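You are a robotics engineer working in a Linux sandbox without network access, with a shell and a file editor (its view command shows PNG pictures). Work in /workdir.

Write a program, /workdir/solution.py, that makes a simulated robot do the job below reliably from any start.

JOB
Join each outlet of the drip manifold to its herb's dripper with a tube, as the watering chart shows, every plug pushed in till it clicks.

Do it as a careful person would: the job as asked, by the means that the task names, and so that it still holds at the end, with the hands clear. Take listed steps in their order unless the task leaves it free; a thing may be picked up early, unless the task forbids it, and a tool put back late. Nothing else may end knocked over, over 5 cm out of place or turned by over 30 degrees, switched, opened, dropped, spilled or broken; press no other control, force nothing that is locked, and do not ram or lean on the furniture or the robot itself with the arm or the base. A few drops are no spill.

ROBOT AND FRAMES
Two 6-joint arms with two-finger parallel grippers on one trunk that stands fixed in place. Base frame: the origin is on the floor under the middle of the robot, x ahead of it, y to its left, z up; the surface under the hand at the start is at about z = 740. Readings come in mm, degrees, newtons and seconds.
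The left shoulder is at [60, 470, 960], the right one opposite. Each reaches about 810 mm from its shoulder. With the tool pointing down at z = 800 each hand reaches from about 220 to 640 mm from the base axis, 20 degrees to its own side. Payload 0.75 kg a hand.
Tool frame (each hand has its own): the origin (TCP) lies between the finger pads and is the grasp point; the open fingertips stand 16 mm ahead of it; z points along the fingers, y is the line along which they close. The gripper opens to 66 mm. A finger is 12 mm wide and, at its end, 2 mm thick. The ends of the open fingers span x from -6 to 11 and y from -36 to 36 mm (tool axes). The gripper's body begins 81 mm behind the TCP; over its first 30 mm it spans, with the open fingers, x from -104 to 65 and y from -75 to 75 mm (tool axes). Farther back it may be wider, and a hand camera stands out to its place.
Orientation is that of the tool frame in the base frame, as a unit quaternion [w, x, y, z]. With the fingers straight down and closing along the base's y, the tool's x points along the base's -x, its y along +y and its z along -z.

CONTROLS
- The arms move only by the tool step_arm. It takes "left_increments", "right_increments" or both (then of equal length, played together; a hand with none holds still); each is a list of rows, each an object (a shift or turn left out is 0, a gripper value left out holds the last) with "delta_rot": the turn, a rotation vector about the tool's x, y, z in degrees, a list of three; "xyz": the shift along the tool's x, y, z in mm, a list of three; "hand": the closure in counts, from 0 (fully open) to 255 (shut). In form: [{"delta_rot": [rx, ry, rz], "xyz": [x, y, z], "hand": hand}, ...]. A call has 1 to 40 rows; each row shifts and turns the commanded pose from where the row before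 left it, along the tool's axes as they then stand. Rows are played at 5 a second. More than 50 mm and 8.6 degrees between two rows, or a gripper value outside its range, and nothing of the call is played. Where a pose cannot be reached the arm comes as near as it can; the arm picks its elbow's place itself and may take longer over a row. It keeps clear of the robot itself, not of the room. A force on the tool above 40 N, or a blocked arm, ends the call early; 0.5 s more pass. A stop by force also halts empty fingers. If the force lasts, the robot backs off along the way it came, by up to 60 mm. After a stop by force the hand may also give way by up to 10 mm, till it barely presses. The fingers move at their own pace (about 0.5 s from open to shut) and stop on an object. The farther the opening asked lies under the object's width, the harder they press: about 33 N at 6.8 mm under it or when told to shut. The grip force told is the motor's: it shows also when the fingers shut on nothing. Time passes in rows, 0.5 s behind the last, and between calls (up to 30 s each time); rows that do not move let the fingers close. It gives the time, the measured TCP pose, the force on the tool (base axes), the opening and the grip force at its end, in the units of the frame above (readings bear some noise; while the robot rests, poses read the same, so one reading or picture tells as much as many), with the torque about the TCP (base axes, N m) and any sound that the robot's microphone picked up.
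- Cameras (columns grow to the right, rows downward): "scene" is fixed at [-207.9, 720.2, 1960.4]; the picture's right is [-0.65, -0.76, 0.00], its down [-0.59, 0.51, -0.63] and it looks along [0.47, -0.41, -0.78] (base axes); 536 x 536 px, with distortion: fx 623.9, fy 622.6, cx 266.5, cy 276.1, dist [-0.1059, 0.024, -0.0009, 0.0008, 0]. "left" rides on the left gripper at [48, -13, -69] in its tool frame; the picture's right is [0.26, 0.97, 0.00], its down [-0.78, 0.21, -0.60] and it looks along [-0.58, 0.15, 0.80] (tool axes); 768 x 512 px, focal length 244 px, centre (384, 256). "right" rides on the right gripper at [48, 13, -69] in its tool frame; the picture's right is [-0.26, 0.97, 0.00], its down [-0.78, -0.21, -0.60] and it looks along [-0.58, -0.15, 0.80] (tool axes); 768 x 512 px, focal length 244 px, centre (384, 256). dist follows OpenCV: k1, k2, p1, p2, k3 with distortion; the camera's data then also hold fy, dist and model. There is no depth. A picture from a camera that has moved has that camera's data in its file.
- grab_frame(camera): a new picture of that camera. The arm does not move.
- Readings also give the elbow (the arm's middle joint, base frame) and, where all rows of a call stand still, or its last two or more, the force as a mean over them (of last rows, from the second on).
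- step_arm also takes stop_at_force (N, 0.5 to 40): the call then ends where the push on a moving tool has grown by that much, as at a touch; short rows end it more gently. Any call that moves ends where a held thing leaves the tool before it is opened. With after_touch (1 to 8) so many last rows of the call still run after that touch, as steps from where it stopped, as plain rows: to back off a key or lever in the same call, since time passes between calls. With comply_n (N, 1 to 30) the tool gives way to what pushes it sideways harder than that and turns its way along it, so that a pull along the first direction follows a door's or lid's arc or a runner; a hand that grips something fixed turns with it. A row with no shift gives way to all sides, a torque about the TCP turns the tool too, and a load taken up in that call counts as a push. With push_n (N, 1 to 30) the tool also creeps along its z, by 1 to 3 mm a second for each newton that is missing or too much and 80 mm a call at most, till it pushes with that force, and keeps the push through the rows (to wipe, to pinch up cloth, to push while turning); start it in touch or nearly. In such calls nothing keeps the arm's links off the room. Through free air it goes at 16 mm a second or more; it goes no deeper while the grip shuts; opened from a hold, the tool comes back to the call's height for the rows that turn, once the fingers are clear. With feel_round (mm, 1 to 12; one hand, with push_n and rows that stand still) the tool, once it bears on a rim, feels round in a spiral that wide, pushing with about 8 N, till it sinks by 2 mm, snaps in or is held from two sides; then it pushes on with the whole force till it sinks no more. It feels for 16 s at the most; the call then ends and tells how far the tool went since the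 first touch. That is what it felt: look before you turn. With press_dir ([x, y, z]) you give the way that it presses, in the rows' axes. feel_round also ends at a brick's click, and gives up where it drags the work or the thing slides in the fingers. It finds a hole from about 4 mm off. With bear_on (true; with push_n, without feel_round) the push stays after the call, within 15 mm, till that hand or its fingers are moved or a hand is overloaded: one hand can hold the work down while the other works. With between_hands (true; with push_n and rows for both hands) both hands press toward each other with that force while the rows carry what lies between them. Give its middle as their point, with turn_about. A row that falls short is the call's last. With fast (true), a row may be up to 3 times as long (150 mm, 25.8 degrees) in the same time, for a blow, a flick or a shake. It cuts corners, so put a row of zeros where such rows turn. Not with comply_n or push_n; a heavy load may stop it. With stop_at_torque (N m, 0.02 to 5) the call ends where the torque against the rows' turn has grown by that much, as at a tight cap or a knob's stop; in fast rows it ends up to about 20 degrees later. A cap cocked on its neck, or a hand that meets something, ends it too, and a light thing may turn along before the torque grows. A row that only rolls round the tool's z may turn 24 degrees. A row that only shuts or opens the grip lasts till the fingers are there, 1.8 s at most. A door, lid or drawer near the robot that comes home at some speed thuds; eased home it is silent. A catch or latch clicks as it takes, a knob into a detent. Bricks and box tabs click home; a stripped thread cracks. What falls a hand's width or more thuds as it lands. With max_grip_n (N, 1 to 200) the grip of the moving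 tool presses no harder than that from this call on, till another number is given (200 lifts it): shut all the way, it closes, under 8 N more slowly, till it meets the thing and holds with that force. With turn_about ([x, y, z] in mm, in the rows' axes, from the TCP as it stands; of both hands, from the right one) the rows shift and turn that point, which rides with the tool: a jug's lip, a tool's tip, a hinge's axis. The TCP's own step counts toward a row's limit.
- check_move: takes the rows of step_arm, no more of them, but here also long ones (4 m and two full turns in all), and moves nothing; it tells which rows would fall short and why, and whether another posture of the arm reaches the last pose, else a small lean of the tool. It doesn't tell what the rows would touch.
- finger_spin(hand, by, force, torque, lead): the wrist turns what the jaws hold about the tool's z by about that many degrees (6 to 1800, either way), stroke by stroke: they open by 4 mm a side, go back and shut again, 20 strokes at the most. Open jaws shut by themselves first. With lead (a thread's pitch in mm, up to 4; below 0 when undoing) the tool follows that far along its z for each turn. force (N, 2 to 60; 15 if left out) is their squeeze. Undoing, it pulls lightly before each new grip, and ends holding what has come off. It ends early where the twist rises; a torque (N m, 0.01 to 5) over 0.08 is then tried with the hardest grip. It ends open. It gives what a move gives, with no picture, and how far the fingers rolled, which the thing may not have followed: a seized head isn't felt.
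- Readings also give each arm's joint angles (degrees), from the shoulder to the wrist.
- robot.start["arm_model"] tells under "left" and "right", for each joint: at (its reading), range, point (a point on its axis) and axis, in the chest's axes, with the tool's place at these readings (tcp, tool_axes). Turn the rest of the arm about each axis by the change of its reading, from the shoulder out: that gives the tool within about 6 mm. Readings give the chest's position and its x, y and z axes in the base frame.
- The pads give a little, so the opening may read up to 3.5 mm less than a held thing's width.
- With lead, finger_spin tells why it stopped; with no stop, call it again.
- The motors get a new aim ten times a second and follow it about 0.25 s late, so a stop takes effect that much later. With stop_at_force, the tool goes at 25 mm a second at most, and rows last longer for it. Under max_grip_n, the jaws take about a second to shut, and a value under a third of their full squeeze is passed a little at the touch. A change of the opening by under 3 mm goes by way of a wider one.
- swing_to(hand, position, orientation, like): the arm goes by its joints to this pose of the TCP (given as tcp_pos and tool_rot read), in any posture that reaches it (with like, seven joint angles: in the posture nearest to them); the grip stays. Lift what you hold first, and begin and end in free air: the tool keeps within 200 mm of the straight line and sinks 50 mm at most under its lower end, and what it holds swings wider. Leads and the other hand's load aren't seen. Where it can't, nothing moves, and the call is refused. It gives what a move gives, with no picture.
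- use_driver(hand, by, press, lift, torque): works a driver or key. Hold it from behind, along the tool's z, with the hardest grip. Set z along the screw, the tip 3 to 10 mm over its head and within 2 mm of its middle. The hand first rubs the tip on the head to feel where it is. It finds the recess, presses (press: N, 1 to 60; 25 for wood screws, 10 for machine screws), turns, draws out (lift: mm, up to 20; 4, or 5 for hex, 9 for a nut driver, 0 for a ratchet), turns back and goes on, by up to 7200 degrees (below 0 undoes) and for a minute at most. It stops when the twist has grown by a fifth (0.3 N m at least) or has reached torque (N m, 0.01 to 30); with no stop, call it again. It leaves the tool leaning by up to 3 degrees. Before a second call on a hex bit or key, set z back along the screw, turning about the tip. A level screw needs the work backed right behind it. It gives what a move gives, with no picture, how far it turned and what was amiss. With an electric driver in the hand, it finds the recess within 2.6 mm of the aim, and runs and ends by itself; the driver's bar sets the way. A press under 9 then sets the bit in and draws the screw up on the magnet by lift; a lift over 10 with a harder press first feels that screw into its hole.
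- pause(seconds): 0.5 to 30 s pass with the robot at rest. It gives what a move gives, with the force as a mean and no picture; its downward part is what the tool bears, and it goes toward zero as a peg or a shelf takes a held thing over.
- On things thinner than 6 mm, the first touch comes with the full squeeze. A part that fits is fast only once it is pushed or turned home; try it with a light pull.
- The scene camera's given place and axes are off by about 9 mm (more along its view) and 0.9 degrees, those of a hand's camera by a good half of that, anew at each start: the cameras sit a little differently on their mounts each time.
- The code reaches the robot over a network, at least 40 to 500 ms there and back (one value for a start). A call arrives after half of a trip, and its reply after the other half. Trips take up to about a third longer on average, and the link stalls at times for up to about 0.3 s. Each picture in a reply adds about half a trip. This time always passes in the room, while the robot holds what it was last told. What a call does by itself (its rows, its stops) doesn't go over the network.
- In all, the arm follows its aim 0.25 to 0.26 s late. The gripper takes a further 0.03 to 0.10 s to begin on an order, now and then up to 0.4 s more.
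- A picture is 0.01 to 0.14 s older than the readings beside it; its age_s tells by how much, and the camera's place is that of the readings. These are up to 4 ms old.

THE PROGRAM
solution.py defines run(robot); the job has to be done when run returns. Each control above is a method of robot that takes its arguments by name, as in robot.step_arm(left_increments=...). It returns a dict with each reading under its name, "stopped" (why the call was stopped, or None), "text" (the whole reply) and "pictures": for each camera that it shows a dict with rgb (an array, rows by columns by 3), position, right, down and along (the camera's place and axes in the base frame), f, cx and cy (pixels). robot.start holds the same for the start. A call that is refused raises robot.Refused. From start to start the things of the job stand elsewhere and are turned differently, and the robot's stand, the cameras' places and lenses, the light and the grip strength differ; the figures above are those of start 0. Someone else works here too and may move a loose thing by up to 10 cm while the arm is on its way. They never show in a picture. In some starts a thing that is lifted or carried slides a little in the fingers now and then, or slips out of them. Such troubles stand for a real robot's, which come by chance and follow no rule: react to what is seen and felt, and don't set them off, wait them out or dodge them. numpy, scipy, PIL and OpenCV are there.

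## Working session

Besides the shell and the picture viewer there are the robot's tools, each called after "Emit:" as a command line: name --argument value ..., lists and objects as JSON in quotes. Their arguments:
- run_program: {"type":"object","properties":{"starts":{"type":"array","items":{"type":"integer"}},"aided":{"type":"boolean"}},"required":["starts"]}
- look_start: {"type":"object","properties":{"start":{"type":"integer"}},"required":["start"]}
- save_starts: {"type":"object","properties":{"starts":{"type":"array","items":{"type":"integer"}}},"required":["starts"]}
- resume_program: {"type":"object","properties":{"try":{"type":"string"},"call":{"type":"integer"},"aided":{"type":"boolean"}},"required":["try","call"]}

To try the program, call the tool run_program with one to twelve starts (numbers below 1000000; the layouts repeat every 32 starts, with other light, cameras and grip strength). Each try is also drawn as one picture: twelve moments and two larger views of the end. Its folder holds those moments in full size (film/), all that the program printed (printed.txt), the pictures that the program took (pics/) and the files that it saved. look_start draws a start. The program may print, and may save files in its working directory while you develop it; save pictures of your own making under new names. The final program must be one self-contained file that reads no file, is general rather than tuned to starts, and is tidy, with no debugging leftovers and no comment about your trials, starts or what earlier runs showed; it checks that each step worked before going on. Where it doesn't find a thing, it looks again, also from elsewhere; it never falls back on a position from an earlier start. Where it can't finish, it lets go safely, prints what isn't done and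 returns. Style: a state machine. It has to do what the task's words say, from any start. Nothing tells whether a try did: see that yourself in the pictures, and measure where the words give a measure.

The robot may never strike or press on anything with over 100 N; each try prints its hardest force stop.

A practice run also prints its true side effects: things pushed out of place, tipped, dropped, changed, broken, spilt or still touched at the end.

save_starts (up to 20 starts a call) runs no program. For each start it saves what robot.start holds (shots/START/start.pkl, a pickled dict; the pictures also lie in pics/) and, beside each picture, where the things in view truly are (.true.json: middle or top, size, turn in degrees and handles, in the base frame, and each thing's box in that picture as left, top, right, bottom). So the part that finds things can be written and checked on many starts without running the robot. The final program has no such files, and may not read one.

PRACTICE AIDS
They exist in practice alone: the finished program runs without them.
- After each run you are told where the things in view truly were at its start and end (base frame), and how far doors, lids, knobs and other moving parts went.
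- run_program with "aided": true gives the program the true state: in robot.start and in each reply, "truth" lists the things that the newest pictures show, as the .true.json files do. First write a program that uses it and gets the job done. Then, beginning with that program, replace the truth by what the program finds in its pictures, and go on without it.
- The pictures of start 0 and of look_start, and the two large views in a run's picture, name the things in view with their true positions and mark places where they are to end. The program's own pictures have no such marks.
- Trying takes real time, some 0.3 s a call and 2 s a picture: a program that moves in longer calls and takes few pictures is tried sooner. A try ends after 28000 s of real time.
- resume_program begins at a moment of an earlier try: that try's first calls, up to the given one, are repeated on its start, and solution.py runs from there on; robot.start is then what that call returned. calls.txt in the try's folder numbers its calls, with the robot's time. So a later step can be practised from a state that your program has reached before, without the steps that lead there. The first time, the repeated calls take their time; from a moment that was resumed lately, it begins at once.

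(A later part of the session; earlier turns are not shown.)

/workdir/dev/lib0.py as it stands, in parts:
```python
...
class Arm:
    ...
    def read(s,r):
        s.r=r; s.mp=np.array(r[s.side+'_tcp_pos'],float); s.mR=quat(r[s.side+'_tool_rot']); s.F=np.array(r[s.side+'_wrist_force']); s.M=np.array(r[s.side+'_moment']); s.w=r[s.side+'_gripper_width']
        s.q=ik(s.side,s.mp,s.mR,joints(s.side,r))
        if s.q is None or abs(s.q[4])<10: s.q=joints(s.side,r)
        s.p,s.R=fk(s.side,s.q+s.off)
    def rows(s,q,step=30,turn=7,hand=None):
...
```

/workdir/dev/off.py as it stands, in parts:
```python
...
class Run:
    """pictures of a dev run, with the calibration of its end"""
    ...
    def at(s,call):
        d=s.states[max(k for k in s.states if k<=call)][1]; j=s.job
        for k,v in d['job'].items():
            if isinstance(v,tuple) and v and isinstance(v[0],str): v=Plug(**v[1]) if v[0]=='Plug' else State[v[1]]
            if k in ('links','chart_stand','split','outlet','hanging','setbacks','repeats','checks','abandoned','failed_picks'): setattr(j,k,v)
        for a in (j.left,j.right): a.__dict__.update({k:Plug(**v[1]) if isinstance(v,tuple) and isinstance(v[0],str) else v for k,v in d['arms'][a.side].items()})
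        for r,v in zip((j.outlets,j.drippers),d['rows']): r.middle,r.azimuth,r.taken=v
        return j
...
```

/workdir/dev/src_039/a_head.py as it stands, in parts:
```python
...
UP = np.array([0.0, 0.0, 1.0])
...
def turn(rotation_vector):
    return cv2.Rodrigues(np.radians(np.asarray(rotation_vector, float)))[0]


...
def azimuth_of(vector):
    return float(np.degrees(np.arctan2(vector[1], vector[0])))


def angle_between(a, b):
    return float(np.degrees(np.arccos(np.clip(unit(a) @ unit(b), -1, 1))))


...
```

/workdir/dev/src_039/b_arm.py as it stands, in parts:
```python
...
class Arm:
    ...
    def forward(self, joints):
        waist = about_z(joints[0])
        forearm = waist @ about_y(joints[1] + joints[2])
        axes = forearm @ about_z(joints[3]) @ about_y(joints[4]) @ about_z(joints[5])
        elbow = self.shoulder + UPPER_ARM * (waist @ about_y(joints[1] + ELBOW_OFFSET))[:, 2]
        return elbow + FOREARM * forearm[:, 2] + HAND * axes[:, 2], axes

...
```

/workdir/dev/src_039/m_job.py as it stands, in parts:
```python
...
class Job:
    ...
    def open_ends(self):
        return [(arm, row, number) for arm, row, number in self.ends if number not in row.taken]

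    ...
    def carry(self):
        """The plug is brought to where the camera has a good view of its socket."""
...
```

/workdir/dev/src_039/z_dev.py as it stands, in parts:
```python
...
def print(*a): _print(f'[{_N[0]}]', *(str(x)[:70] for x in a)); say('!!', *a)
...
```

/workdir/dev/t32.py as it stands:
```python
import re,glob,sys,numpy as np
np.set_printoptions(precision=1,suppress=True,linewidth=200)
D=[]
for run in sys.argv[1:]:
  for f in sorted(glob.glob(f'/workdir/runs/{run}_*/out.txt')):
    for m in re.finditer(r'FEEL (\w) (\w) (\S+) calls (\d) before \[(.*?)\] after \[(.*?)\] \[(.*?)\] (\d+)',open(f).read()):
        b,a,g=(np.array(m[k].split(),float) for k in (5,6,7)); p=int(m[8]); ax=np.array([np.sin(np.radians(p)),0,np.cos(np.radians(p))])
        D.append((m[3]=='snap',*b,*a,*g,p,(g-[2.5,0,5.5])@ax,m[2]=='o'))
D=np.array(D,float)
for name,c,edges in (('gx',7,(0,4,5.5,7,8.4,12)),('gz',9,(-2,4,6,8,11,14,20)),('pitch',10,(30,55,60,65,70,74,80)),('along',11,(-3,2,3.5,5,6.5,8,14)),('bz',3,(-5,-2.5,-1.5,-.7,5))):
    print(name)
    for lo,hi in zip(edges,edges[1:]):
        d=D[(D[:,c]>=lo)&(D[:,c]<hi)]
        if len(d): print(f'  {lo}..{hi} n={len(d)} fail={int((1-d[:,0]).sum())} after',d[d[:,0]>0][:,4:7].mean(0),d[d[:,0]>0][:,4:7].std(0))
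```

```bash
cd /workdir/runs; grep -B9 'not shut on the plug' 039_start*/out.txt | cut -c1-200; grep -h -B3 'plug_in_hand' 03[789]_start*/out.txt | grep -oE ' [lr]1 \[.* w=(9|1[0-4])\.[0-9]' | grep -oE 'w=[0-9.]+' | cut -c3- | awk '{printf "%.1f\n", int($1*2)/2}' | sort -n | uniq -c
```

```text
039_start67/out.txt-    plugs_in_air [311.6 -18.1 918.5] [  7  22 -97] q=0.86; [311.4 -18.1 918.4] [  5  21 -98] q=0.86; [312.  -17.9 918.6] [ -9  13 -99] q=0.78 exp [318.1 -12.4 920.3] [  3  15 -99] 
039_start67/out.txt-    merged [319.  -14.2 921.8] [  6  21 -98] q=1.00
039_start67/out.txt-206 t=312 r1 [294  -6 927] F=[0 1 2] w=44.4
039_start67/out.txt-207 PIC 62 right (308, -19, 918, 13) (257, 59, 1174, 48)
039_start67/out.txt-    plugs_in_air [313.  -17.3 919.8] [ -7  12 -99] q=0.89; [311.9 -18.1 919.1] [  7  22 -97] q=0.81; [311.9 -18.  919.2] [  8  22 -97] q=0.78 exp [315.3 -16.1 920.2] [  6  21 -98] 
039_start67/out.txt-    merged [319.2 -13.9 922.8] [  0  15 -99] q=1.00
039_start67/out.txt-208 t=313 r1 [294  -6 926] F=[1 0 1] w=9.7
039_start67/out.txt-209 PIC 63 right (309, -20, 917, 12) (257, 59, 1174, 48)
039_start67/out.txt-    plug_in_hand [ 9.7 -0.2  2. ] pitch 72 q=0.75 exp [6.5 0.  6.9] pitch 73 q=1.00
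039_start67/out.txt:!! TAKE: the fingers have not shut on the plug
--
039_start70/out.txt-    merged [358.7  29.1 925.8] [ 47  34 -82] q=1.00
039_start70/out.txt-475 t=824 l1 [336  46 928] F=[-2  4  1] w=43.9
039_start70/out.txt-476 t=827 l9 [351  20 932] F=[-2  3  0] w=43.9
039_start70/out.txt-477 PIC 131 left (357, 28, 924, 36) (299, -96, 1214, 65)
039_start70/out.txt-    plugs_in_air [358.7  29.  925.7] [ 43  41 -80] q=0.81; [358.7  29.  925.7] [ 43  41 -80] q=0.78; [358.8  28.9 925.7] [ 43  41 -80] q=0.78 exp [358.7  29.1 925.8] [ 47  34 -82] 
039_start70/out.txt-    merged [358.7  28.9 925.7] [ 46  35 -82] q=1.00
039_start70/out.txt-478 t=828 l1 [351  19 933] F=[-3  2  1] w=9.8
039_start70/out.txt-479 PIC 132 left (358, 31, 923, 25) (300, -96, 1214, 64)
039_start70/out.txt-    plug_in_hand [11.   0.4  2.6] pitch 68 q=0.61 exp [ 7.1 -0.   4.6] pitch 68 q=1.00
039_start70/out.txt:!! TAKE: the fingers have not shut on the plug
--
039_start75/out.txt-    plugs_in_air [305.1 -12.9 921.3] [ -5  16 -99] q=0.83; [303.8 -13.4 920.7] [ 14  25 -96] q=0.81; [303.7 -13.3 920.7] [ 14  25 -96] q=0.78 exp [302.4 -13.5 919.9] [ 10  22 -97] 
039_start75/out.txt-    merged [310.7 -10.6 924.6] [  2  18 -98] q=1.00
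039_start75/out.txt-131 t=190 r2 [306 -19 929] F=[-1 -1 -4] w=43.6
039_start75/out.txt-132 PIC 43 right (301, -14, 919, 13) (248, 62, 1175, 46)
039_start75/out.txt-    plugs_in_air [303.9 -12.7 920.2] [-18   8 -98] q=0.83; [303.3 -12.9 919.9] [  9  23 -97] q=0.81; [303.3 -12.9 919.9] [  8  23 -97] q=0.78 exp [307.9 -11.8 922.9] [  2  18 -98] 
039_start75/out.txt-    merged [310.6  -9.5 923.4] [ -3  14 -99] q=1.00
039_start75/out.txt-133 t=191 r1 [308 -20 930] F=[-1  0  0] w=9.8
039_start75/out.txt-134 PIC 44 right (303, -17, 920, 12) (248, 62, 1175, 46)
039_start75/out.txt-    plug_in_hand [10.3 -0.1  1.8] pitch 73 q=0.61 exp [6.8 0.  7. ] pitch 72 q=1.00
039_start75/out.txt:!! TAKE: the fingers have not shut on the plug
--
039_start76/out.txt-    merged [328.7 -17.6 942.1] [  7 -36 -93] q=1.00
039_start76/out.txt-514 t=849 l1 [302   3 948] F=[-1  2  1] w=43.9 stops so far: 1
039_start76/out.txt-515 t=851 l6 [324 -12 950] F=[-1  3  2] w=43.9 stops so far: 1
039_start76/out.txt-516 PIC 138 left (322, -14, 938, 25) (305, -84, 1195, 54)
039_start76/out.txt-    plugs_in_air [325.8 -14.  941. ] [ 13 -41 -90] q=0.81; [325.8 -14.  941. ] [ 13 -41 -90] q=0.81; [325.8 -14.  941. ] [ 13 -41 -90] q=0.78 exp [328.7 -17.6 942.1] [  7 -36 -93] 
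039_start76/out.txt-    merged [328.3 -15.6 942.8] [  9 -38 -92] q=1.00
039_start76/out.txt-517 t=852 l1 [324 -14 950] F=[-2  2  1] w=10.0 stops so far: 1
039_start76/out.txt-518 PIC 139 left (323, -14, 937, 24) (305, -84, 1196, 54)
039_start76/out.txt-    plug_in_hand [8.4 0.  2.2] pitch 61 q=0.53 exp [ 6.3 -0.   4.8] pitch 66 q=1.00
039_start76/out.txt:!! TAKE: the fingers have not shut on the plug
      4 9.5
      8 10.0
     19 10.5
     24 11.0
     27 11.5
    149 12.0
    235 12.5
      2 13.0
```

```bash
cd /workdir/dev; cat src/g_tubes.py; python t32.py 039 | tail -40
```

```text
# ------------------------------------------------------------------------- room for the hands

HAND_BOXES = (((-35, -75, -135), (35, 75, -70)), ((-108, -28, -135), (-35, 28, -81)),
              ((35, -30, -100), (68, 30, -55)), ((-40, -40, -240), (40, 40, -135)))
HAND_BODY = np.vstack([list(product(*(np.linspace(low, high, (high - low) // 25 + 2) for low, high in zip(*box))))
                       for box in HAND_BOXES])
FINGER_THICKNESSES = ((16, 2), (0, 7), (-20, 20), (-30, 30), (-40, 38), (-60, 45))
LEAST_HAND_GAP, LEAST_FINGER_GAP = 18.0, 5.0


def hand_points(pose, opening):
    """Points all over the hand at this pose: body, bracket, camera and wrist, then the fingers."""
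    fingers = [[PAD_MIDDLE + edge * (5 + 0.25 * (FINGER_TIP - z)), side * (opening / 2 + outward * thickness), z]
               for z, thickness in FINGER_THICKNESSES for edge, side, outward in product((-1, 1), (-1, 1), (0, 0.5, 1))]
    return pose[0] + np.vstack([HAND_BODY, fingers]) @ pose[1].T


def has_room(arm, pose, opening, partner_pose=None):
    """Whether the hand gets to this pose with ease and stays clear of the other hand there."""
    if not arm.reaches_easily(*pose):
        return False
    gaps = cdist(hand_points(pose, opening), hand_points(partner_pose or arm.partner.pose, arm.partner.opening))
    gaps[len(HAND_BODY):, len(HAND_BODY):] += LEAST_HAND_GAP - LEAST_FINGER_GAP
    return gaps.min() > LEAST_HAND_GAP


class Obstacles:
    """The boxes on the table that a hand has to keep clear of."""

    def __init__(self, rows, chart_stand):
        self.boxes = []
        for row in rows:
            axes = about_z(row.azimuth + 90)
            for ahead, behind, half_length, top in row.bulk:
                self.boxes.append((np.r_[row.middle, 0], axes, [-ahead, -half_length, TABLE_Z],
                                   [behind, half_length, top]))
        self.boxes.append((np.r_[chart_stand[:2], TABLE_Z], about_z(chart_stand[2]) @ about_y(CHART_LEAN),
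                           [0, -405, 0], [120, 20, 310]))

    def clearance(self, points):
        gaps = []
        for origin, axes, low, high in self.boxes:
            own = (points - origin) @ axes
            gaps.append(np.linalg.norm(own - np.clip(own, low, high), axis=1).min())
        return min(gaps)


# ---------------------------------------------------------------------------- picking up tubes

TRACE_STEP, TRACE_START, TRACE_END = 4.0, 20.0, 132.0
TAILS = np.arange(-TRACE_STEP, TRACE_END + 1, TRACE_STEP)
PLUG_TAIL, BEST_TAIL, LONGEST_GOOD_TAIL = 4.0, 56.0, 74.0


@dataclass
class Pick:
    """A way to grip a lying plug or its tube; tail is how far behind the plug's middle."""
    plug: Plug
    point: np.ndarray
    axes: np.ndarray
    opening: float
    tail: float
    cost: float

    @property
    def by_plug(self):
        return self.tail == PLUG_TAIL

    def pose(self, gap):
        """The tool pose at which the fingertips are this far short of the table."""
        tips = np.array([finger_outline(self.opening / 2, side)[::2] for side in (1, -1)]) @ self.axes[2]
        position = self.point - PAD_MIDDLE * self.axes[:, 0]
        height = position[2] + tips.min() - TABLE_Z
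        return position - (height / self.axes[2, 2] + gap) * self.axes[:, 2], self.axes

    def viewing_pose(self, gap):
        """A pose on the way down from which the camera sees the plug as well."""
        position, axes = self.pose(gap)
        return position + max(self.tail - BEST_TAIL, 0) * self.plug.axis, axes

    def load(self, pose):
        """The plug in the tool frame once the fingers have shut at this pose."""
        if not self.by_plug:
            return hanging_by_tube(self.tail)
        return self.plug.seen_from(*pose).between_pads()


def hanging_by_tube(tail):
    """The plug in the tool frame when its tube is held, which sets itself square to the fingers."""
    return Plug(np.array([PAD_MIDDLE + tail, 0, FINGER_TIP - 5]), np.array([1.0, 0, 0]))


def darkest_path(ridge, start):
    """The gently bending path, setting out to the right, that keeps best to the ridge."""
    paths = (start + np.c_[np.zeros(7), np.arange(-3, 4)])[:, None]
    courses, scores = np.zeros(7), -0.02 * np.arange(-3, 4) ** 2
    bends = np.radians(np.arange(-12, 13, 3))
    for _ in range(int((TRACE_END - TRACE_START) / TRACE_STEP)):
        courses = (courses[:, None] + bends).ravel()
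        paths = np.repeat(paths, len(bends), 0)
        ends = paths[:, -1] + TRACE_STEP * np.c_[np.cos(courses), np.sin(courses)]
        scores = (scores[:, None] - 5 * bends ** 2).ravel() + sample(ridge, ends)
        order = np.argsort(-scores)
        cells = np.round(np.c_[ends, 15 * courses])[order]
        kept = order[np.sort(np.unique(cells, axis=0, return_index=True)[1])[:120]]
        paths, courses, scores = np.concatenate([paths, ends[:, None]], 1)[kept], courses[kept], scores[kept]
    return paths[0]


def trace_tube(picture, plug):
    """Follows a tube over the table: for each of TAILS its place, direction and the room beside it."""
    frame = np.array([-plug.axis, np.cross(UP, -plug.axis)])
    centre = np.array([40, 130])
    origin = plug.middle - (PLUG_RADIUS - TUBE_RADIUS) * UP - centre @ frame
    image, shown = picture.flatten(origin, *frame, int(TRACE_END) + 65, 2 * centre[1])
    dark = darkness(image)
    ridge = np.where(shown, cv2.GaussianBlur(ramp(dark, 0.15, 0.75), (0, 0), 1.3), 0.2).astype(np.float32)
    stuff = (np.maximum(ramp(dark, 0.35, 0.55), orange(image)) * shown).astype(np.float32)
    outline = np.vstack([body_outline(Plug(plug.along(shift), plug.axis), picture) for shift in (0, -BOOT_LENGTH)])
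    own = cv2.convexHull(np.round((picture.at_height(outline, origin[2]) - origin) @ frame.T).astype(np.int32))
    cv2.polylines(cv2.fillConvexPoly(stuff, own, 0), [own], True, 0, 6)

    on_plug = TAILS < TRACE_START
    path = np.vstack([centre + TAILS[on_plug, None] * [1, 0], darkest_path(ridge, centre + [TRACE_START, 0])])
    tangents = unit(np.gradient(cv2.blur(path, (1, 5), borderType=cv2.BORDER_REPLICATE), axis=0))
    offsets = np.arange(6.0, 24.0)
    beside = path[:, None, None] + (np.array([offsets, -offsets])[..., None]
                                    * (tangents[:, ::-1] * [1, -1])[:, None, None])
    crowded = (sample(stuff, beside) > 0.5).any(1)
    room = np.where(crowded.any(1), offsets[crowded.argmax(1)], offsets[-1])
    room[(sample(ridge, path) < 0.4) & (TAILS > TRACE_START + 8)] = 0
    points = origin + path @ frame
    points[on_plug, 2] = plug.middle[2]
    return points, tangents @ frame, room


def ways_to_pick(picture, plug):
    """All ways to grip this plug or its tube for which the fingers have room on the table."""
    points, tangents, room = trace_tube(picture, plug)
    beside, nearby = (cv2.erode(room[:, None], np.ones((length, 1)))[:, 0] for length in (5, 13))
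    picks = []
    for point, tangent, tail, free, unmixed in zip(points, tangents, TAILS, beside, nearby):
        if tail == PLUG_TAIL and free >= 14:
            cost, pitches, rolls = max(20 - free, 0) / 3, (-25, -28, -20, -15, 0, 15, 30), (0, -12, 12)
            opening = np.clip(free + 8, 22, 30)
        elif 44 <= tail <= TRACE_END - 10 and free >= 8:
            cost = abs(tail - BEST_TAIL) / 25 + max(17 - free, 0) / 6 + max(17 - unmixed, 0) / 6
            pitches, rolls, opening = (0, 12, -15, 24, 36), (0, -10, 10, -20, 20), np.clip(free + 4, 13, 24)
        else:
            continue
        for pitch, roll in product(pitches, rolls):
            axes = about_z(azimuth_of(tangent)) @ turn([roll, 0, 0]) @ pointing(0, pitch)
            picks.append(Pick(plug, point, axes, opening, tail,
                              cost + abs(pitch - pitches[0]) / 25 + abs(roll) / 8 + 4 * (1 - plug.quality)))
    return picks


def can_pick(arm, pick, obstacles):
    down, above = pick.pose(-3), pick.viewing_pose(90)
    if not all(arm.reaches_easily(*pose) for pose in (down, pick.pose(40))):
        return False
    return obstacles.clearance(np.vstack([hand_points(down, pick.opening), hand_points(above, FULL_OPENING)])) > 4


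def is_gone(picture, plug):
    """Whether the place of a plug is in plain view and shows no orange."""
    pixels = picture.project(plug.middle + np.array(list(product((-16, -8, 0, 8, 16), (-16, -8, 0, 8, 16), (0,)))))
    return picture.shows(pixels).all() and orange(sample(picture.rgb, pixels)).max() < 0.5


def shut_on(arm, pick):
    """Sets the fingers down astride the plug or tube and shuts them; an arched tube is felt for higher up."""
    arm.open_to(pick.opening)
    arm.settle(*pick.pose(15), tolerance=1.5)
    narrowed = 2 * (PLUG_RADIUS if pick.by_plug else TUBE_RADIUS) + 4
    for opening in (narrowed, 0) if abs(pick.axes[2, 1]) > 0.1 else (0,):
        arm.move(replace(pick, opening=arm.opening).pose(-2.5), step=4, touching=True, stop_at_force=20)
        arm.relax()
        arm.open_to(opening)
    for gap in (14, 28):
        if arm.opening < TUBE_OPENING[0] and not pick.by_plug:
            arm.open_to(pick.opening)
            arm.move(pick.pose(gap), step=10)
            arm.open_to(0)
    arm.load, arm.by_plug = pick.load(arm.pose), pick.by_plug


gx
  0..4 n=7 fail=1 after [ 1.4 -0.1 -9.2] [1.  0.7 1.1]
  4..5.5 n=35 fail=1 after [ 1.6 -0.1 -9.6] [0.9 0.7 0.9]
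  5.5..7 n=63 fail=7 after [  2.   -0.1 -10.1] [1.3 0.6 1. ]
  7..8.4 n=35 fail=3 after [  1.4  -0.2 -10.3] [1.3 0.6 1.2]
  8.4..12 n=11 fail=1 after [  0.6   0.1 -10.9] [1.4 0.6 0.6]
gz
  -2..4 n=19 fail=2 after [ 1.  -0.4 -9.6] [1.6 0.7 1.1]
  4..6 n=38 fail=6 after [  1.9  -0.2 -10.2] [1.1 0.7 1.2]
  6..8 n=34 fail=1 after [  2.   -0.1 -10.2] [1.1 0.7 1.1]
  8..11 n=34 fail=3 after [  1.6   0.1 -10. ] [1.1 0.4 1. ]
  11..14 n=9 fail=1 after [  0.2  -0.2 -10.5] [1.  0.6 0.9]
  14..20 n=17 fail=0 after [ 1.7  0.1 -9.8] [1.3 0.3 0.7]
pitch
  30..55 n=2 fail=1 after [ 0.6 -0.4 -8.5] [0. 0. 0.]
  55..60 n=10 fail=1 after [ 2.1  0.1 -9.7] [0.9 0.7 1.1]
  60..65 n=40 fail=1 after [  1.9   0.  -10.2] [1.1 0.6 0.9]
  65..70 n=65 fail=4 after [  1.6  -0.2 -10. ] [1.2 0.6 1.2]
  70..74 n=24 fail=4 after [  1.3  -0.1 -10.1] [1.3 0.7 0.9]
  74..80 n=10 fail=2 after [ 1.1 -0.  -9.6] [2.1 0.5 1.5]
along
  -3..2 n=18 fail=2 after [ 1.1 -0.3 -9.3] [1.1 0.8 1.1]
  2..3.5 n=44 fail=5 after [  1.9  -0.2 -10. ] [1.  0.7 1.1]
  3.5..5 n=43 fail=3 after [  1.9  -0.1 -10.2] [1.4 0.6 1.1]
  5..6.5 n=19 fail=2 after [  1.6   0.  -10.3] [1.1 0.6 1.1]
  6.5..8 n=13 fail=1 after [ 1.8  0.2 -9.9] [0.9 0.5 0.9]
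  8..14 n=14 fail=0 after [  0.9  -0.  -10.5] [1.6 0.4 0.7]
bz
  -5..-2.5 n=23 fail=1 after [  1.3  -0.  -11.2] [1.  0.7 0.9]
  -2.5..-1.5 n=54 fail=3 after [  1.7  -0.1 -10.3] [1.2 0.6 0.8]
  -1.5..-0.7 n=49 fail=3 after [ 1.8 -0.  -9.7] [1.4 0.6 0.8]
  -0.7..5 n=25 fail=6 after [ 1.5 -0.3 -8.9] [1.4 0.7 1. ]
```

```bash
cd /workdir/dev; cat > t52.py <<'EOF'
exec(open('off.py').read())
def trace(name,call):
    R=Run(name); j=R.at(call); arm,row,number=j.open_ends[0]; esc=arm.partner
    rec=[]
    def play(rows,**o):
        P={a:list(a.forward(a.aim0)) for a in rows}
        for k in range(len(rows[arm])):
            for a in rows:
                p,A=P[a]; r=rows[a][k]; P[a]=[p+A@r['xyz'],A@turn(r['delta_rot'])]
            p,A=P[arm]; rec.append((p,A,P[esc][0]))
        return {'stopped':None}
    globals()['play']=play
    for a in j.arms: a.aim0=a.aim.copy()
    try: j.carry()
    except Setback as e: print(e)
    print(name,call,arm.side)
    for p,A,e in rec[::3]:
        z=A[:,2]; print('  ',p.round(0),'az %4.0f pitch %3.0f'%(azimuth_of(-A[:,0]+z),angle_between(z,-UP)),'roll %3.0f'%(90-angle_between(A[:,1],UP)),'escort in tool',((e-p)@A).round(0))
trace('039_start76',475); trace('039_start63',519); trace('039_start62',144)
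EOF
grep -n '== CARRY' ../runs/039_start62/out.txt | sed -n 3,4p; python t52.py
```

```text
316:== CARRY call 144 outlet 2 real 550
336:== CARRY call 157 outlet 2 real 652
039_start76 475 left
   [345.  40. 937.] az  -34 pitch  79 roll   1 escort in tool [-253.  -94.  -29.]
   [346.  65. 941.] az  -34 pitch  72 roll  14 escort in tool [-253.  -38.  -81.]
   [352.  96. 943.] az  -31 pitch  61 roll  24 escort in tool [-230.   -6. -142.]
   [356. 126. 945.] az  -31 pitch  48 roll  26 escort in tool [-187.   -6. -188.]
   [358. 156. 947.] az  -35 pitch  34 roll  21 escort in tool [-153.  -37. -208.]
   [357. 186. 946.] az  -45 pitch  23 roll  10 escort in tool [-145.  -79. -201.]
   [358. 214. 948.] az  -56 pitch  24 roll   0 escort in tool [-160. -115. -166.]
   [358. 241. 951.] az  -61 pitch  33 roll  -5 escort in tool [-184. -132. -117.]
   [361. 267. 955.] az  -62 pitch  45 roll  -4 escort in tool [-204. -130.  -69.]
   [364. 295. 958.] az  -59 pitch  55 roll   2 escort in tool [-218. -119.  -38.]
   [431. 294. 942.] az  -59 pitch  54 roll   1 escort in tool [-211. -144.  -37.]
   [500. 295. 928.] az  -59 pitch  54 roll   2 escort in tool [-212. -161.  -32.]
039_start63 519 left
   [343.  11. 926.] az  -35 pitch  67 roll  -3 escort in tool [-258.  -76.  -90.]
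   [354.  50. 931.] az  -35 pitch  62 roll   9 escort in tool [-244.  -35. -122.]
   [366.  87. 939.] az  -34 pitch  54 roll  18 escort in tool [-212.  -14. -159.]
   [376. 126. 943.] az  -35 pitch  44 roll  21 escort in tool [-176.  -14. -192.]
   [383. 169. 943.] az  -38 pitch  33 roll  19 escort in tool [-149.  -43. -213.]
   [387. 211. 941.] az  -46 pitch  23 roll  11 escort in tool [-143.  -86. -210.]
   [391. 249. 942.] az  -56 pitch  23 roll   2 escort in tool [-159. -127. -175.]
   [394. 285. 944.] az  -62 pitch  32 roll  -4 escort in tool [-187. -149. -123.]
   [397. 318. 947.] az  -62 pitch  44 roll  -3 escort in tool [-212. -150.  -70.]
   [422. 340. 945.] az  -61 pitch  52 roll   1 escort in tool [-219. -152.  -43.]
   [485. 337. 930.] az  -61 pitch  51 roll  -0 escort in tool [-212. -172.  -41.]
   [548. 336. 917.] az  -61 pitch  52 roll   1 escort in tool [-205. -187.  -38.]
039_start62 144 right
   [337. -97. 930.] az   33 pitch  78 roll  -6 escort in tool [-262.  149.  -36.]
   [337. -93. 933.] az   30 pitch  67 roll -14 escort in tool [-251.  103.  -99.]
   [339. -91. 937.] az   30 pitch  54 roll -16 escort in tool [-216.   93. -147.]
   [341. -86. 941.] az   35 pitch  42 roll -11 escort in tool [-181.  105. -156.]
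   [342. -83. 946.] az   44 pitch  37 roll  -4 escort in tool [-166.  122. -134.]
   [345. -79. 952.] az   52 pitch  40 roll   2 escort in tool [-163.  129.  -97.]
   [351. -75. 961.] az   57 pitch  47 roll   4 escort in tool [-160.  125.  -62.]
   [417. -71. 946.] az   57 pitch  48 roll   5 escort in tool [-149.  127.  -67.]
   [484. -70. 938.] az   57 pitch  54 roll   4 escort in tool [-145.  128.  -57.]
   [504. -49. 905.] az   57 pitch  56 roll   3 escort in tool [-147.  126.  -54.]
```

```bash
cd /workdir/dev; cat ed.py; cat src/h_rows.py; grep -n "clicked\|Snag\|stops" src/*.py sim.py | grep -v z_dev
```

```text
def _f(f): return '/workdir/dev/src/'+f+('' if f.endswith('.py') else '.py')
def sub(f,a,b):
    f=_f(f); s=open(f).read(); assert s.count(a)==1,(f,a,s.count(a)); open(f,'w').write(s.replace(a,b))
def cut(f,a,b,new):
    """replace from the start of a up to the start of b (None: the end)"""
    f=_f(f); s=open(f).read(); assert s.count(a)==1,(f,a,s.count(a)); i=s.index(a); j=len(s) if b is None else s.index(b,i+1); open(f,'w').write(s[:i]+new+s[j:])
# --------------------------------------------------------------------- keeping track of a row

SEAT_HEIGHT = PLUG_LENGTH / 2
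BLOCK_HALF_LENGTH, BLOCK_TOP = 107.0, 775.0


def green(rgb):
    return ramp((rgb[..., 1] - rgb[..., 0]) / (rgb[..., 1] + 12), 0.08, 0.2)


def block_fit(picture):
    """A measure of how well a pose of the manifold suits the ends of its green block in the picture."""
    greenness = (2 * green(cv2.GaussianBlur(picture.rgb, (0, 0), 1)) - 1) * (1 - picture.finger_mask())
    ends = np.array([[end * (BLOCK_HALF_LENGTH + beyond), -ahead, BLOCK_TOP] for end in (-1, 1)
                     for beyond in (-28, -21, -14, -7, 7, 14, 21, 28) for ahead in (0, 12, 22, 32)])
    on_block = np.sign(BLOCK_HALF_LENGTH - np.abs(ends[:, 0]))

    def fit(middle, azimuth):
        pixels = picture.project(np.r_[middle, 0] + ends @ about_z(azimuth).T)
        inside = ((pixels > 0) & (pixels < picture.size - 1)).all(1)
        return 5 * (sample(greenness, pixels) * on_block * inside).mean()

    return fit


def follow_row(pictures, row, further_fits=()):
    """Moves the row to where the pictures show its sockets, free or plugged."""
    steps = (np.arange(6) - 2.5) * row.spacing
    free = [top[:2] for picture in pictures
            for score, top in find_sockets(picture, row, row.middle, (150, 130 + steps[-1])) if score > 0.35]
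    plugged = [picture.at_height(pixels.mean(0), row.height + SEAT_HEIGHT)[:2]
               for picture in pictures for pixels in orange_spots(picture, 60)]
    marks = [np.reshape(plugged if number in row.taken else free, (-1, 2)) for number in range(6)]
    slack = np.array([10.0 if number in row.taken else 5.0 for number in range(6)])

    def agreement(middle, azimuth):
        tops = middle + steps[:, None] * heading(azimuth)[:2]
        gaps = np.array([np.linalg.norm(own - top, axis=1).min(initial=99) for own, top in zip(marks, tops)])
        return (ramp(gaps / slack, 2, 0.6).sum() + sum(fit(middle, azimuth) for fit in further_fits)
                - 0.6 * ramp(norm(middle - row.middle), 8, 24) - abs(azimuth - row.azimuth) / 60)

    poses = [(row.middle, row.azimuth)]
    for first, second in combinations(range(6), 2):
        for a, b in product(marks[first], marks[second]):
            azimuth = azimuth_of(b - a)
            if abs(norm(b - a) - (steps[second] - steps[first])) < 8 and abs(azimuth + 90) < 50:
                middle = (a + b - (steps[first] + steps[second]) * heading(azimuth)[:2]) / 2
                poses.append((middle, azimuth))
    scores = np.array([agreement(*pose) for pose in poses])
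    best = 0 if scores[0] > scores.max() - 0.4 else scores.argmax()
    rival = max((score for score, (middle, _) in zip(scores, poses) if norm(middle - poses[best][0]) > 20),
                default=0)
    if scores[best] < max(3.5, rival + 0.8):
        raise Setback(f"the {row.name}s are not clearly in sight")
    row.middle, row.azimuth = poses[best]


def socket_top(pictures, row, expected, tolerance):
    """The top of the free socket near the expected place, from the pictures that show it."""
    seen = []
    for picture in pictures:
        hits = find_sockets(picture, row, expected, (tolerance, tolerance), 0.5)
        if hits and hits[0][0] > 0.32:
            seen.append((picture, picture.project(hits[0][1])))
    if not seen or seen[-1][0] is not pictures[-1]:
        raise Moved(f"the {row.name} is not where it was")
    return least_squares(lambda top: np.r_[np.concatenate([picture.project(top) - pixel
                                                           for picture, pixel in seen]),
                                           1.2 * (top[2] - row.height)], expected, loss="soft_l1").x


def sits_in(picture, top):
    """Whether the picture shows a plug pushed fully into the socket that has this top."""
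    seated = Plug(top + SEAT_HEIGHT * UP, -UP)
    plug = fit_plug(seated, [picture], lambda plug: np.r_[0.4 * (plug.middle - seated.middle)[:2],
                                                          60 * plug.axis[:2]], (5, 3, 2))
    return plug.quality > 0.5 and norm(plug.middle - seated.middle) < 5


def has_come_free(pictures, row, number):
    """Whether a picture shows the hole of this socket, and none a plug in it."""
    return (any(number in dict(sightings(picture, row, 5)) for picture in pictures)
            and not any(sits_in(picture, row.sockets()[number]) for picture in pictures))


src/a_head.py:31:class Snag(Setback):
src/b_arm.py:27:        self.load, self.by_plug, self.clicked = None, False, False
src/b_arm.py:28:        self.stops = 0
src/b_arm.py:221:        first_arm.clicked |= "snap" in str(reply.get("heard"))
src/b_arm.py:250:        total = int(max(counts[arm][-1] * (2.5 if arm.stops else 1) for arm in arms)) + 1
src/b_arm.py:260:            arm.stops += 1
src/k_poses.py:210:    arm.clicked = False
src/k_poses.py:217:        if not arm.clicked and norm(tip[:2]) < 6.5 and -14 < tip[2] < -3:
src/k_poses.py:220:    if not arm.clicked:
src/k_poses.py:223:        raise Setback("the plug has not clicked")
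src/m_job.py:66:        if self.setbacks > MOST_SETBACKS + 3 or self.stops > MOST_STOPS:
src/m_job.py:68:        if self.setbacks >= MOST_SETBACKS or self.stops == MOST_STOPS or isinstance(setback, Tangle):
src/m_job.py:70:        if isinstance(setback, Snag):
src/m_job.py:75:    def stops(self):
src/m_job.py:76:        return max(arm.stops for arm in self.arms)
src/m_job.py:412:            raise Snag("the tube is taut between the hands")
src/m_job.py:529:        if self.stops >= MOST_STOPS or self.setbacks >= MOST_SETBACKS and self.outlet is None:
sim.py:57:    if depth>16 and G['rng'].random()>G['fail']: a.clicked=True
sim.py:60:    a.clicked=G['rng'].random()>G['fail']
```

```bash
cd /workdir/dev; cat sim.py
```

```text
# kinematic dry run
exec(open('off.py').read())
import json,collections,traceback
np.set_printoptions(precision=0,suppress=True)
DEAD_BAND=np.zeros(6)
ROWS=[]
for s in [f'023_start{s}' for s in (0,1,2,3,5,6,7,8,9,10,11,12)]+[f'029_start{s}' for s in range(13,21)]:
    st=pickle.load(open(f'/workdir/runs/{s}/log.pkl','rb'))[1]; d=next(st[k][1] for k in sorted(st) if st[k][0]=='FETCH'); ROWS.append((d['rows'],d['job']['chart_stand'],s))
START=pickle.load(open('/workdir/shots/0/start.pkl','rb'))
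class RB:
    start=START
    class Refused(Exception): pass
class Pic:
    def __init__(s,a): s.arm=a; s.position=a.position+a.axes@a.mount[0]
    def project(s,p): return np.asarray(p)[...,:2]*100
Arm.look=lambda s:Pic(s)
Arm.rest=lambda s,t:None
W=collections.defaultdict(list); G={}
def note(kind,val,info): W[kind,G['state']].append((val,G['seed'],info))
def play(rows,**o):
    job=G['job']; G['calls']+=1
    poses={a:[a.forward(a.joints)] for a in rows}
    for a,rr in rows.items():
        for r in rr:
            if 'hand' in r:
                a.opening=66*(1-r['hand']/255) if r['hand']<255 else G['thick']
            if 'delta_rot' in r:
                p,x=poses[a][-1]; poses[a].append((p+x@r['xyz'],x@turn(r['delta_rot'])))
                assert norm(r['xyz'])<50 and norm(r['delta_rot'])<8.6,(r,G['state'])
    n=max(map(len,poses.values())); ob=Obstacles(job.rows,job.chart_stand)
    for i in range(1,n):
        P={a:(poses[a][min(i,len(poses[a])-1)] if a in poses else a.pose) for a in job.arms}
        pts={a:hand_points(P[a],a.opening) for a in P}
        if norm(P[job.left][0]-P[job.right][0])<350: d=cdist(*pts.values()); d[len(HAND_BODY):,len(HAND_BODY):]+=13; note('gap',d.min(),(P[job.left][0],P[job.right][0]))
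        for a in poses:
            j=a.solution(*P[a])
            note('bend',-1 if j is None else j[4],(a.side,P[a][0]))
            if P[a][0][2]<960:
                body=pts[a][:len(HAND_BODY)]
                note('obst',ob.clearance(body),(a.side,P[a][0])); note('table',body[:,2].min()-740,(a.side,P[a][0]))
                if G['state'] not in('INSERT',): note('fing',ob.clearance(pts[a][len(HAND_BODY):]),(a.side,P[a][0]))
    if n>1:
        for a in rows: a.joints=a.aim.copy()

    return {'stopped':None}
def plugs_on_table(pic,around=None,reach=np.inf):
    a=pic.arm
    return [p for t in G['tubes'] for p in t if (norm(p.middle-around)<reach if around is not None else norm((p.middle-pic.position)[:2])<260)]
def trace_tube(pic,plug):
    pts=plug.middle-TAILS[:,None]*plug.axis; pts[TAILS>=20,2]=743
    room=np.full(len(TAILS),23.)
    if plug.crowded: room[TAILS<plug.crowded]=0
    return pts,np.tile(-plug.axis,(len(TAILS),1)),room
_bear=Arm.bear_down
def bear(a,rest,depth,wiggle=0):
    _bear(a,rest,min(depth,9),0)
    if depth>16 and G['rng'].random()>G['fail']: a.clicked=True
Arm.bear_down=bear
def feel_into_hole(a):
    a.clicked=G['rng'].random()>G['fail']
is_gone=lambda *a:False
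plug_in_hand=lambda p,e:e
follow_row=block_fit=lambda *a:None
def socket_top(p,r,e,t):
    if G['rng'].random()<G['fail']: raise Moved('moved')
    return e
sightings=lambda *a:[]
_shut=shut_on
def shut_on(arm,pick):
    G['thick']=12.5 if pick.by_plug else 3.3; _shut(arm,pick); G['tubes']=[t for t in G['tubes'] if not any(p is pick.plug for p in t)]; G['last']=pick
    G['picks'].append(f"{arm.side[0]}{pick.tail:.0f}/{arm.load.pitch:.0f}")
_tp,_tt=take_plug,take_tube
def take_plug(*a): G['thick']=12.5; _tp(*a)
def take_tube(*a): G['thick']=3.3; _tt(*a)
tube_likeness=lambda *a:0.6
plugs_in_air=lambda p,e,r:[e if G['state']=='UNPLUG' else G['hang']]
_present=Job.present
def present(s):
    r=_present(s); g=G['rng']; lean=np.radians(min(abs(g.normal(0,18)),45)); h=heading(g.uniform(0,360))
    off=g.normal(0,1,3)*([6,6,3] if s.half_done else [12,12,24]); 
    G['hang']=Plug(s.hanging.middle+off,np.sin(lean)*h-np.cos(lean)*UP); return r
Job.present=present
_lay=Job.lay_down
def lay_down(s,arm):
    _lay(s,arm); G['tubes'].append([mk(arm.position*[1,1,0]+[0,0,747],-heading(azimuth_of(arm.axes[:,2])))])
Job.lay_down=lay_down
def mk(m,ax):
    p=Plug(np.array(m,float),ax); p.crowded=G['rng'].choice([0,20,90],p=G['crowd']); return p
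def tubes(s):
    out={}
    for d in pickle.load(open(f'/workdir/runs/{s}/log.pkl','rb'))[0][:13]:
        for t in d['truth']:
            if t['name']=='drip tube': c=np.array(t['centre']); cur=out.setdefault(next((k for k in out if norm(c-k)<6),tuple(c)),[])
            elif t['name']=='tube plug' and all(norm(p.middle-t['centre'])>6 for p in cur):
                ax=heading(t['yaw']+90); ax*=np.sign((np.array(t['centre'])-c)@ax); cur.append(mk(t['centre'][:2]+[747],ax))
    for k,t in out.items():
        if not t and os.environ.get('V'): _p(s,'no plugs',np.array(k),len(out))
    return [t for t in out.values() if t]+[[mk([330,-330,747],heading(180))] for t in out.values() if not t]
def one(seed,fail=0,crowd=(1,0,0),verbose=False):
    g=np.random.default_rng(seed); job=Job(RB()); rows,stand,s=ROWS[seed%20]
    G.update(job=job,seed=seed,rng=g,fail=fail,crowd=crowd,calls=0,picks=[]); G['tubes']=tubes(s)
    for r,v in zip(job.rows,rows): r.middle,r.azimuth=v[0].copy(),v[1]
    if seed>=20: job.outlets.middle+=g.uniform(-1,1,2)*[10,15]; job.outlets.azimuth+=g.uniform(-4,4)
    job.chart_stand=stand; job.links={1:0,3:1,0:2,5:3,2:4,4:5}
    for a in job.arms: a.aim=a.joints=a.solution(*inward_pose(a,(340,50+300*a.sign,1030),15,15))
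    job.split=max((3,4,2,5,1),key=job.drippers_in_reach); st=State.CHOOSE; seq=f'{job.split}/{job.drippers_in_reach(job.split)}'
    while st is not State.DONE:
        if st is State.PRESENT and job.half_done and g.random()<G.get('slip',0): job.loaded[0].opening=0; st=State.RECOVER
        if st is State.UNPLUG: G['thick']=12.5
        G['state']=st.name; seq+={'CHOOSE':' ','CHECK':'k','SWAP':'S','RECOVER':'!','LET_GO':'L','LOCATE':'?'}.get(st.name,st.name[0].lower()); st=job.advance(st)
    _p(seed,G['calls'],seq,G['picks'],'OK' if len(job.outlets.taken)==6 else ('FAIL',[[(p.middle,p.axis*100) for p in t] for t in G['tubes']],job.drippers.middle))
_p=print; MSG=collections.Counter()
def print(t): MSG[re.sub(r'\[.*','',t)]+=1
import re
_fw=first_with_room
def first_with_room(arm,poses,partner_pose=None):
    poses=list(poses)
    try: return _fw(arm,poses,partner_pose)
    except Setback:
        if os.environ.get('V'):
            _p(G['seed'],G['state'],arm.side,'partner',arm.partner.position,round(azimuth_of(arm.partner.axes[:,2])))
            for p in poses: _p('   ',p[0],round(azimuth_of(p[1][:,2])),round(angle_between(p[1][:,2],-UP)),arm.solution(*p),round(cdist(hand_points(p,arm.opening),hand_points(partner_pose or arm.partner.pose,arm.partner.opening)).min()))
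        raise
_wt=way_to_take
def way_to_take(arm,plug,grips,azs):
    try: return _wt(arm,plug,grips,azs)
    except Setback:
        if os.environ.get('V'):
            _p(G['seed'],'way',arm.side,plug.middle,plug.axis*100,'partner',arm.partner.position,round(azimuth_of(arm.partner.axes[:,2])),len(grips))
            for az in azs:
                p=taking_pose(plug,-5,grips[0],az,0.7); _p('   ',az,arm.solution(*p),round(cdist(hand_points(p,44),hand_points(arm.partner.pose,arm.partner.opening)).min()))
        raise
def summary():
    for k in sorted(W):
        v=sorted(W[k],key=lambda e:e[0]); lim=dict(gap=16,bend=12,obst=8,table=10,fing=8)[k[0]]
        if v[0][0]<lim: _p(k,len({e[1] for e in v if e[0]<lim}),'seeds; worst',round(v[0][0]),v[0][1:])
    for m,c in MSG.most_common(): _p(c,m)
if __name__=='__main__':
    a,b=int(sys.argv[1]),int(sys.argv[2]); fail=float(sys.argv[3]); crowd=eval(sys.argv[4])
    MEETINGS=MEETINGS[int(os.environ.get('M',0)):]+MEETINGS[:int(os.environ.get('M',0))]
    G['slip']=float(os.environ.get('SLIP',0))
    for seed in range(a,b): one(seed,fail,crowd)
    summary()
```

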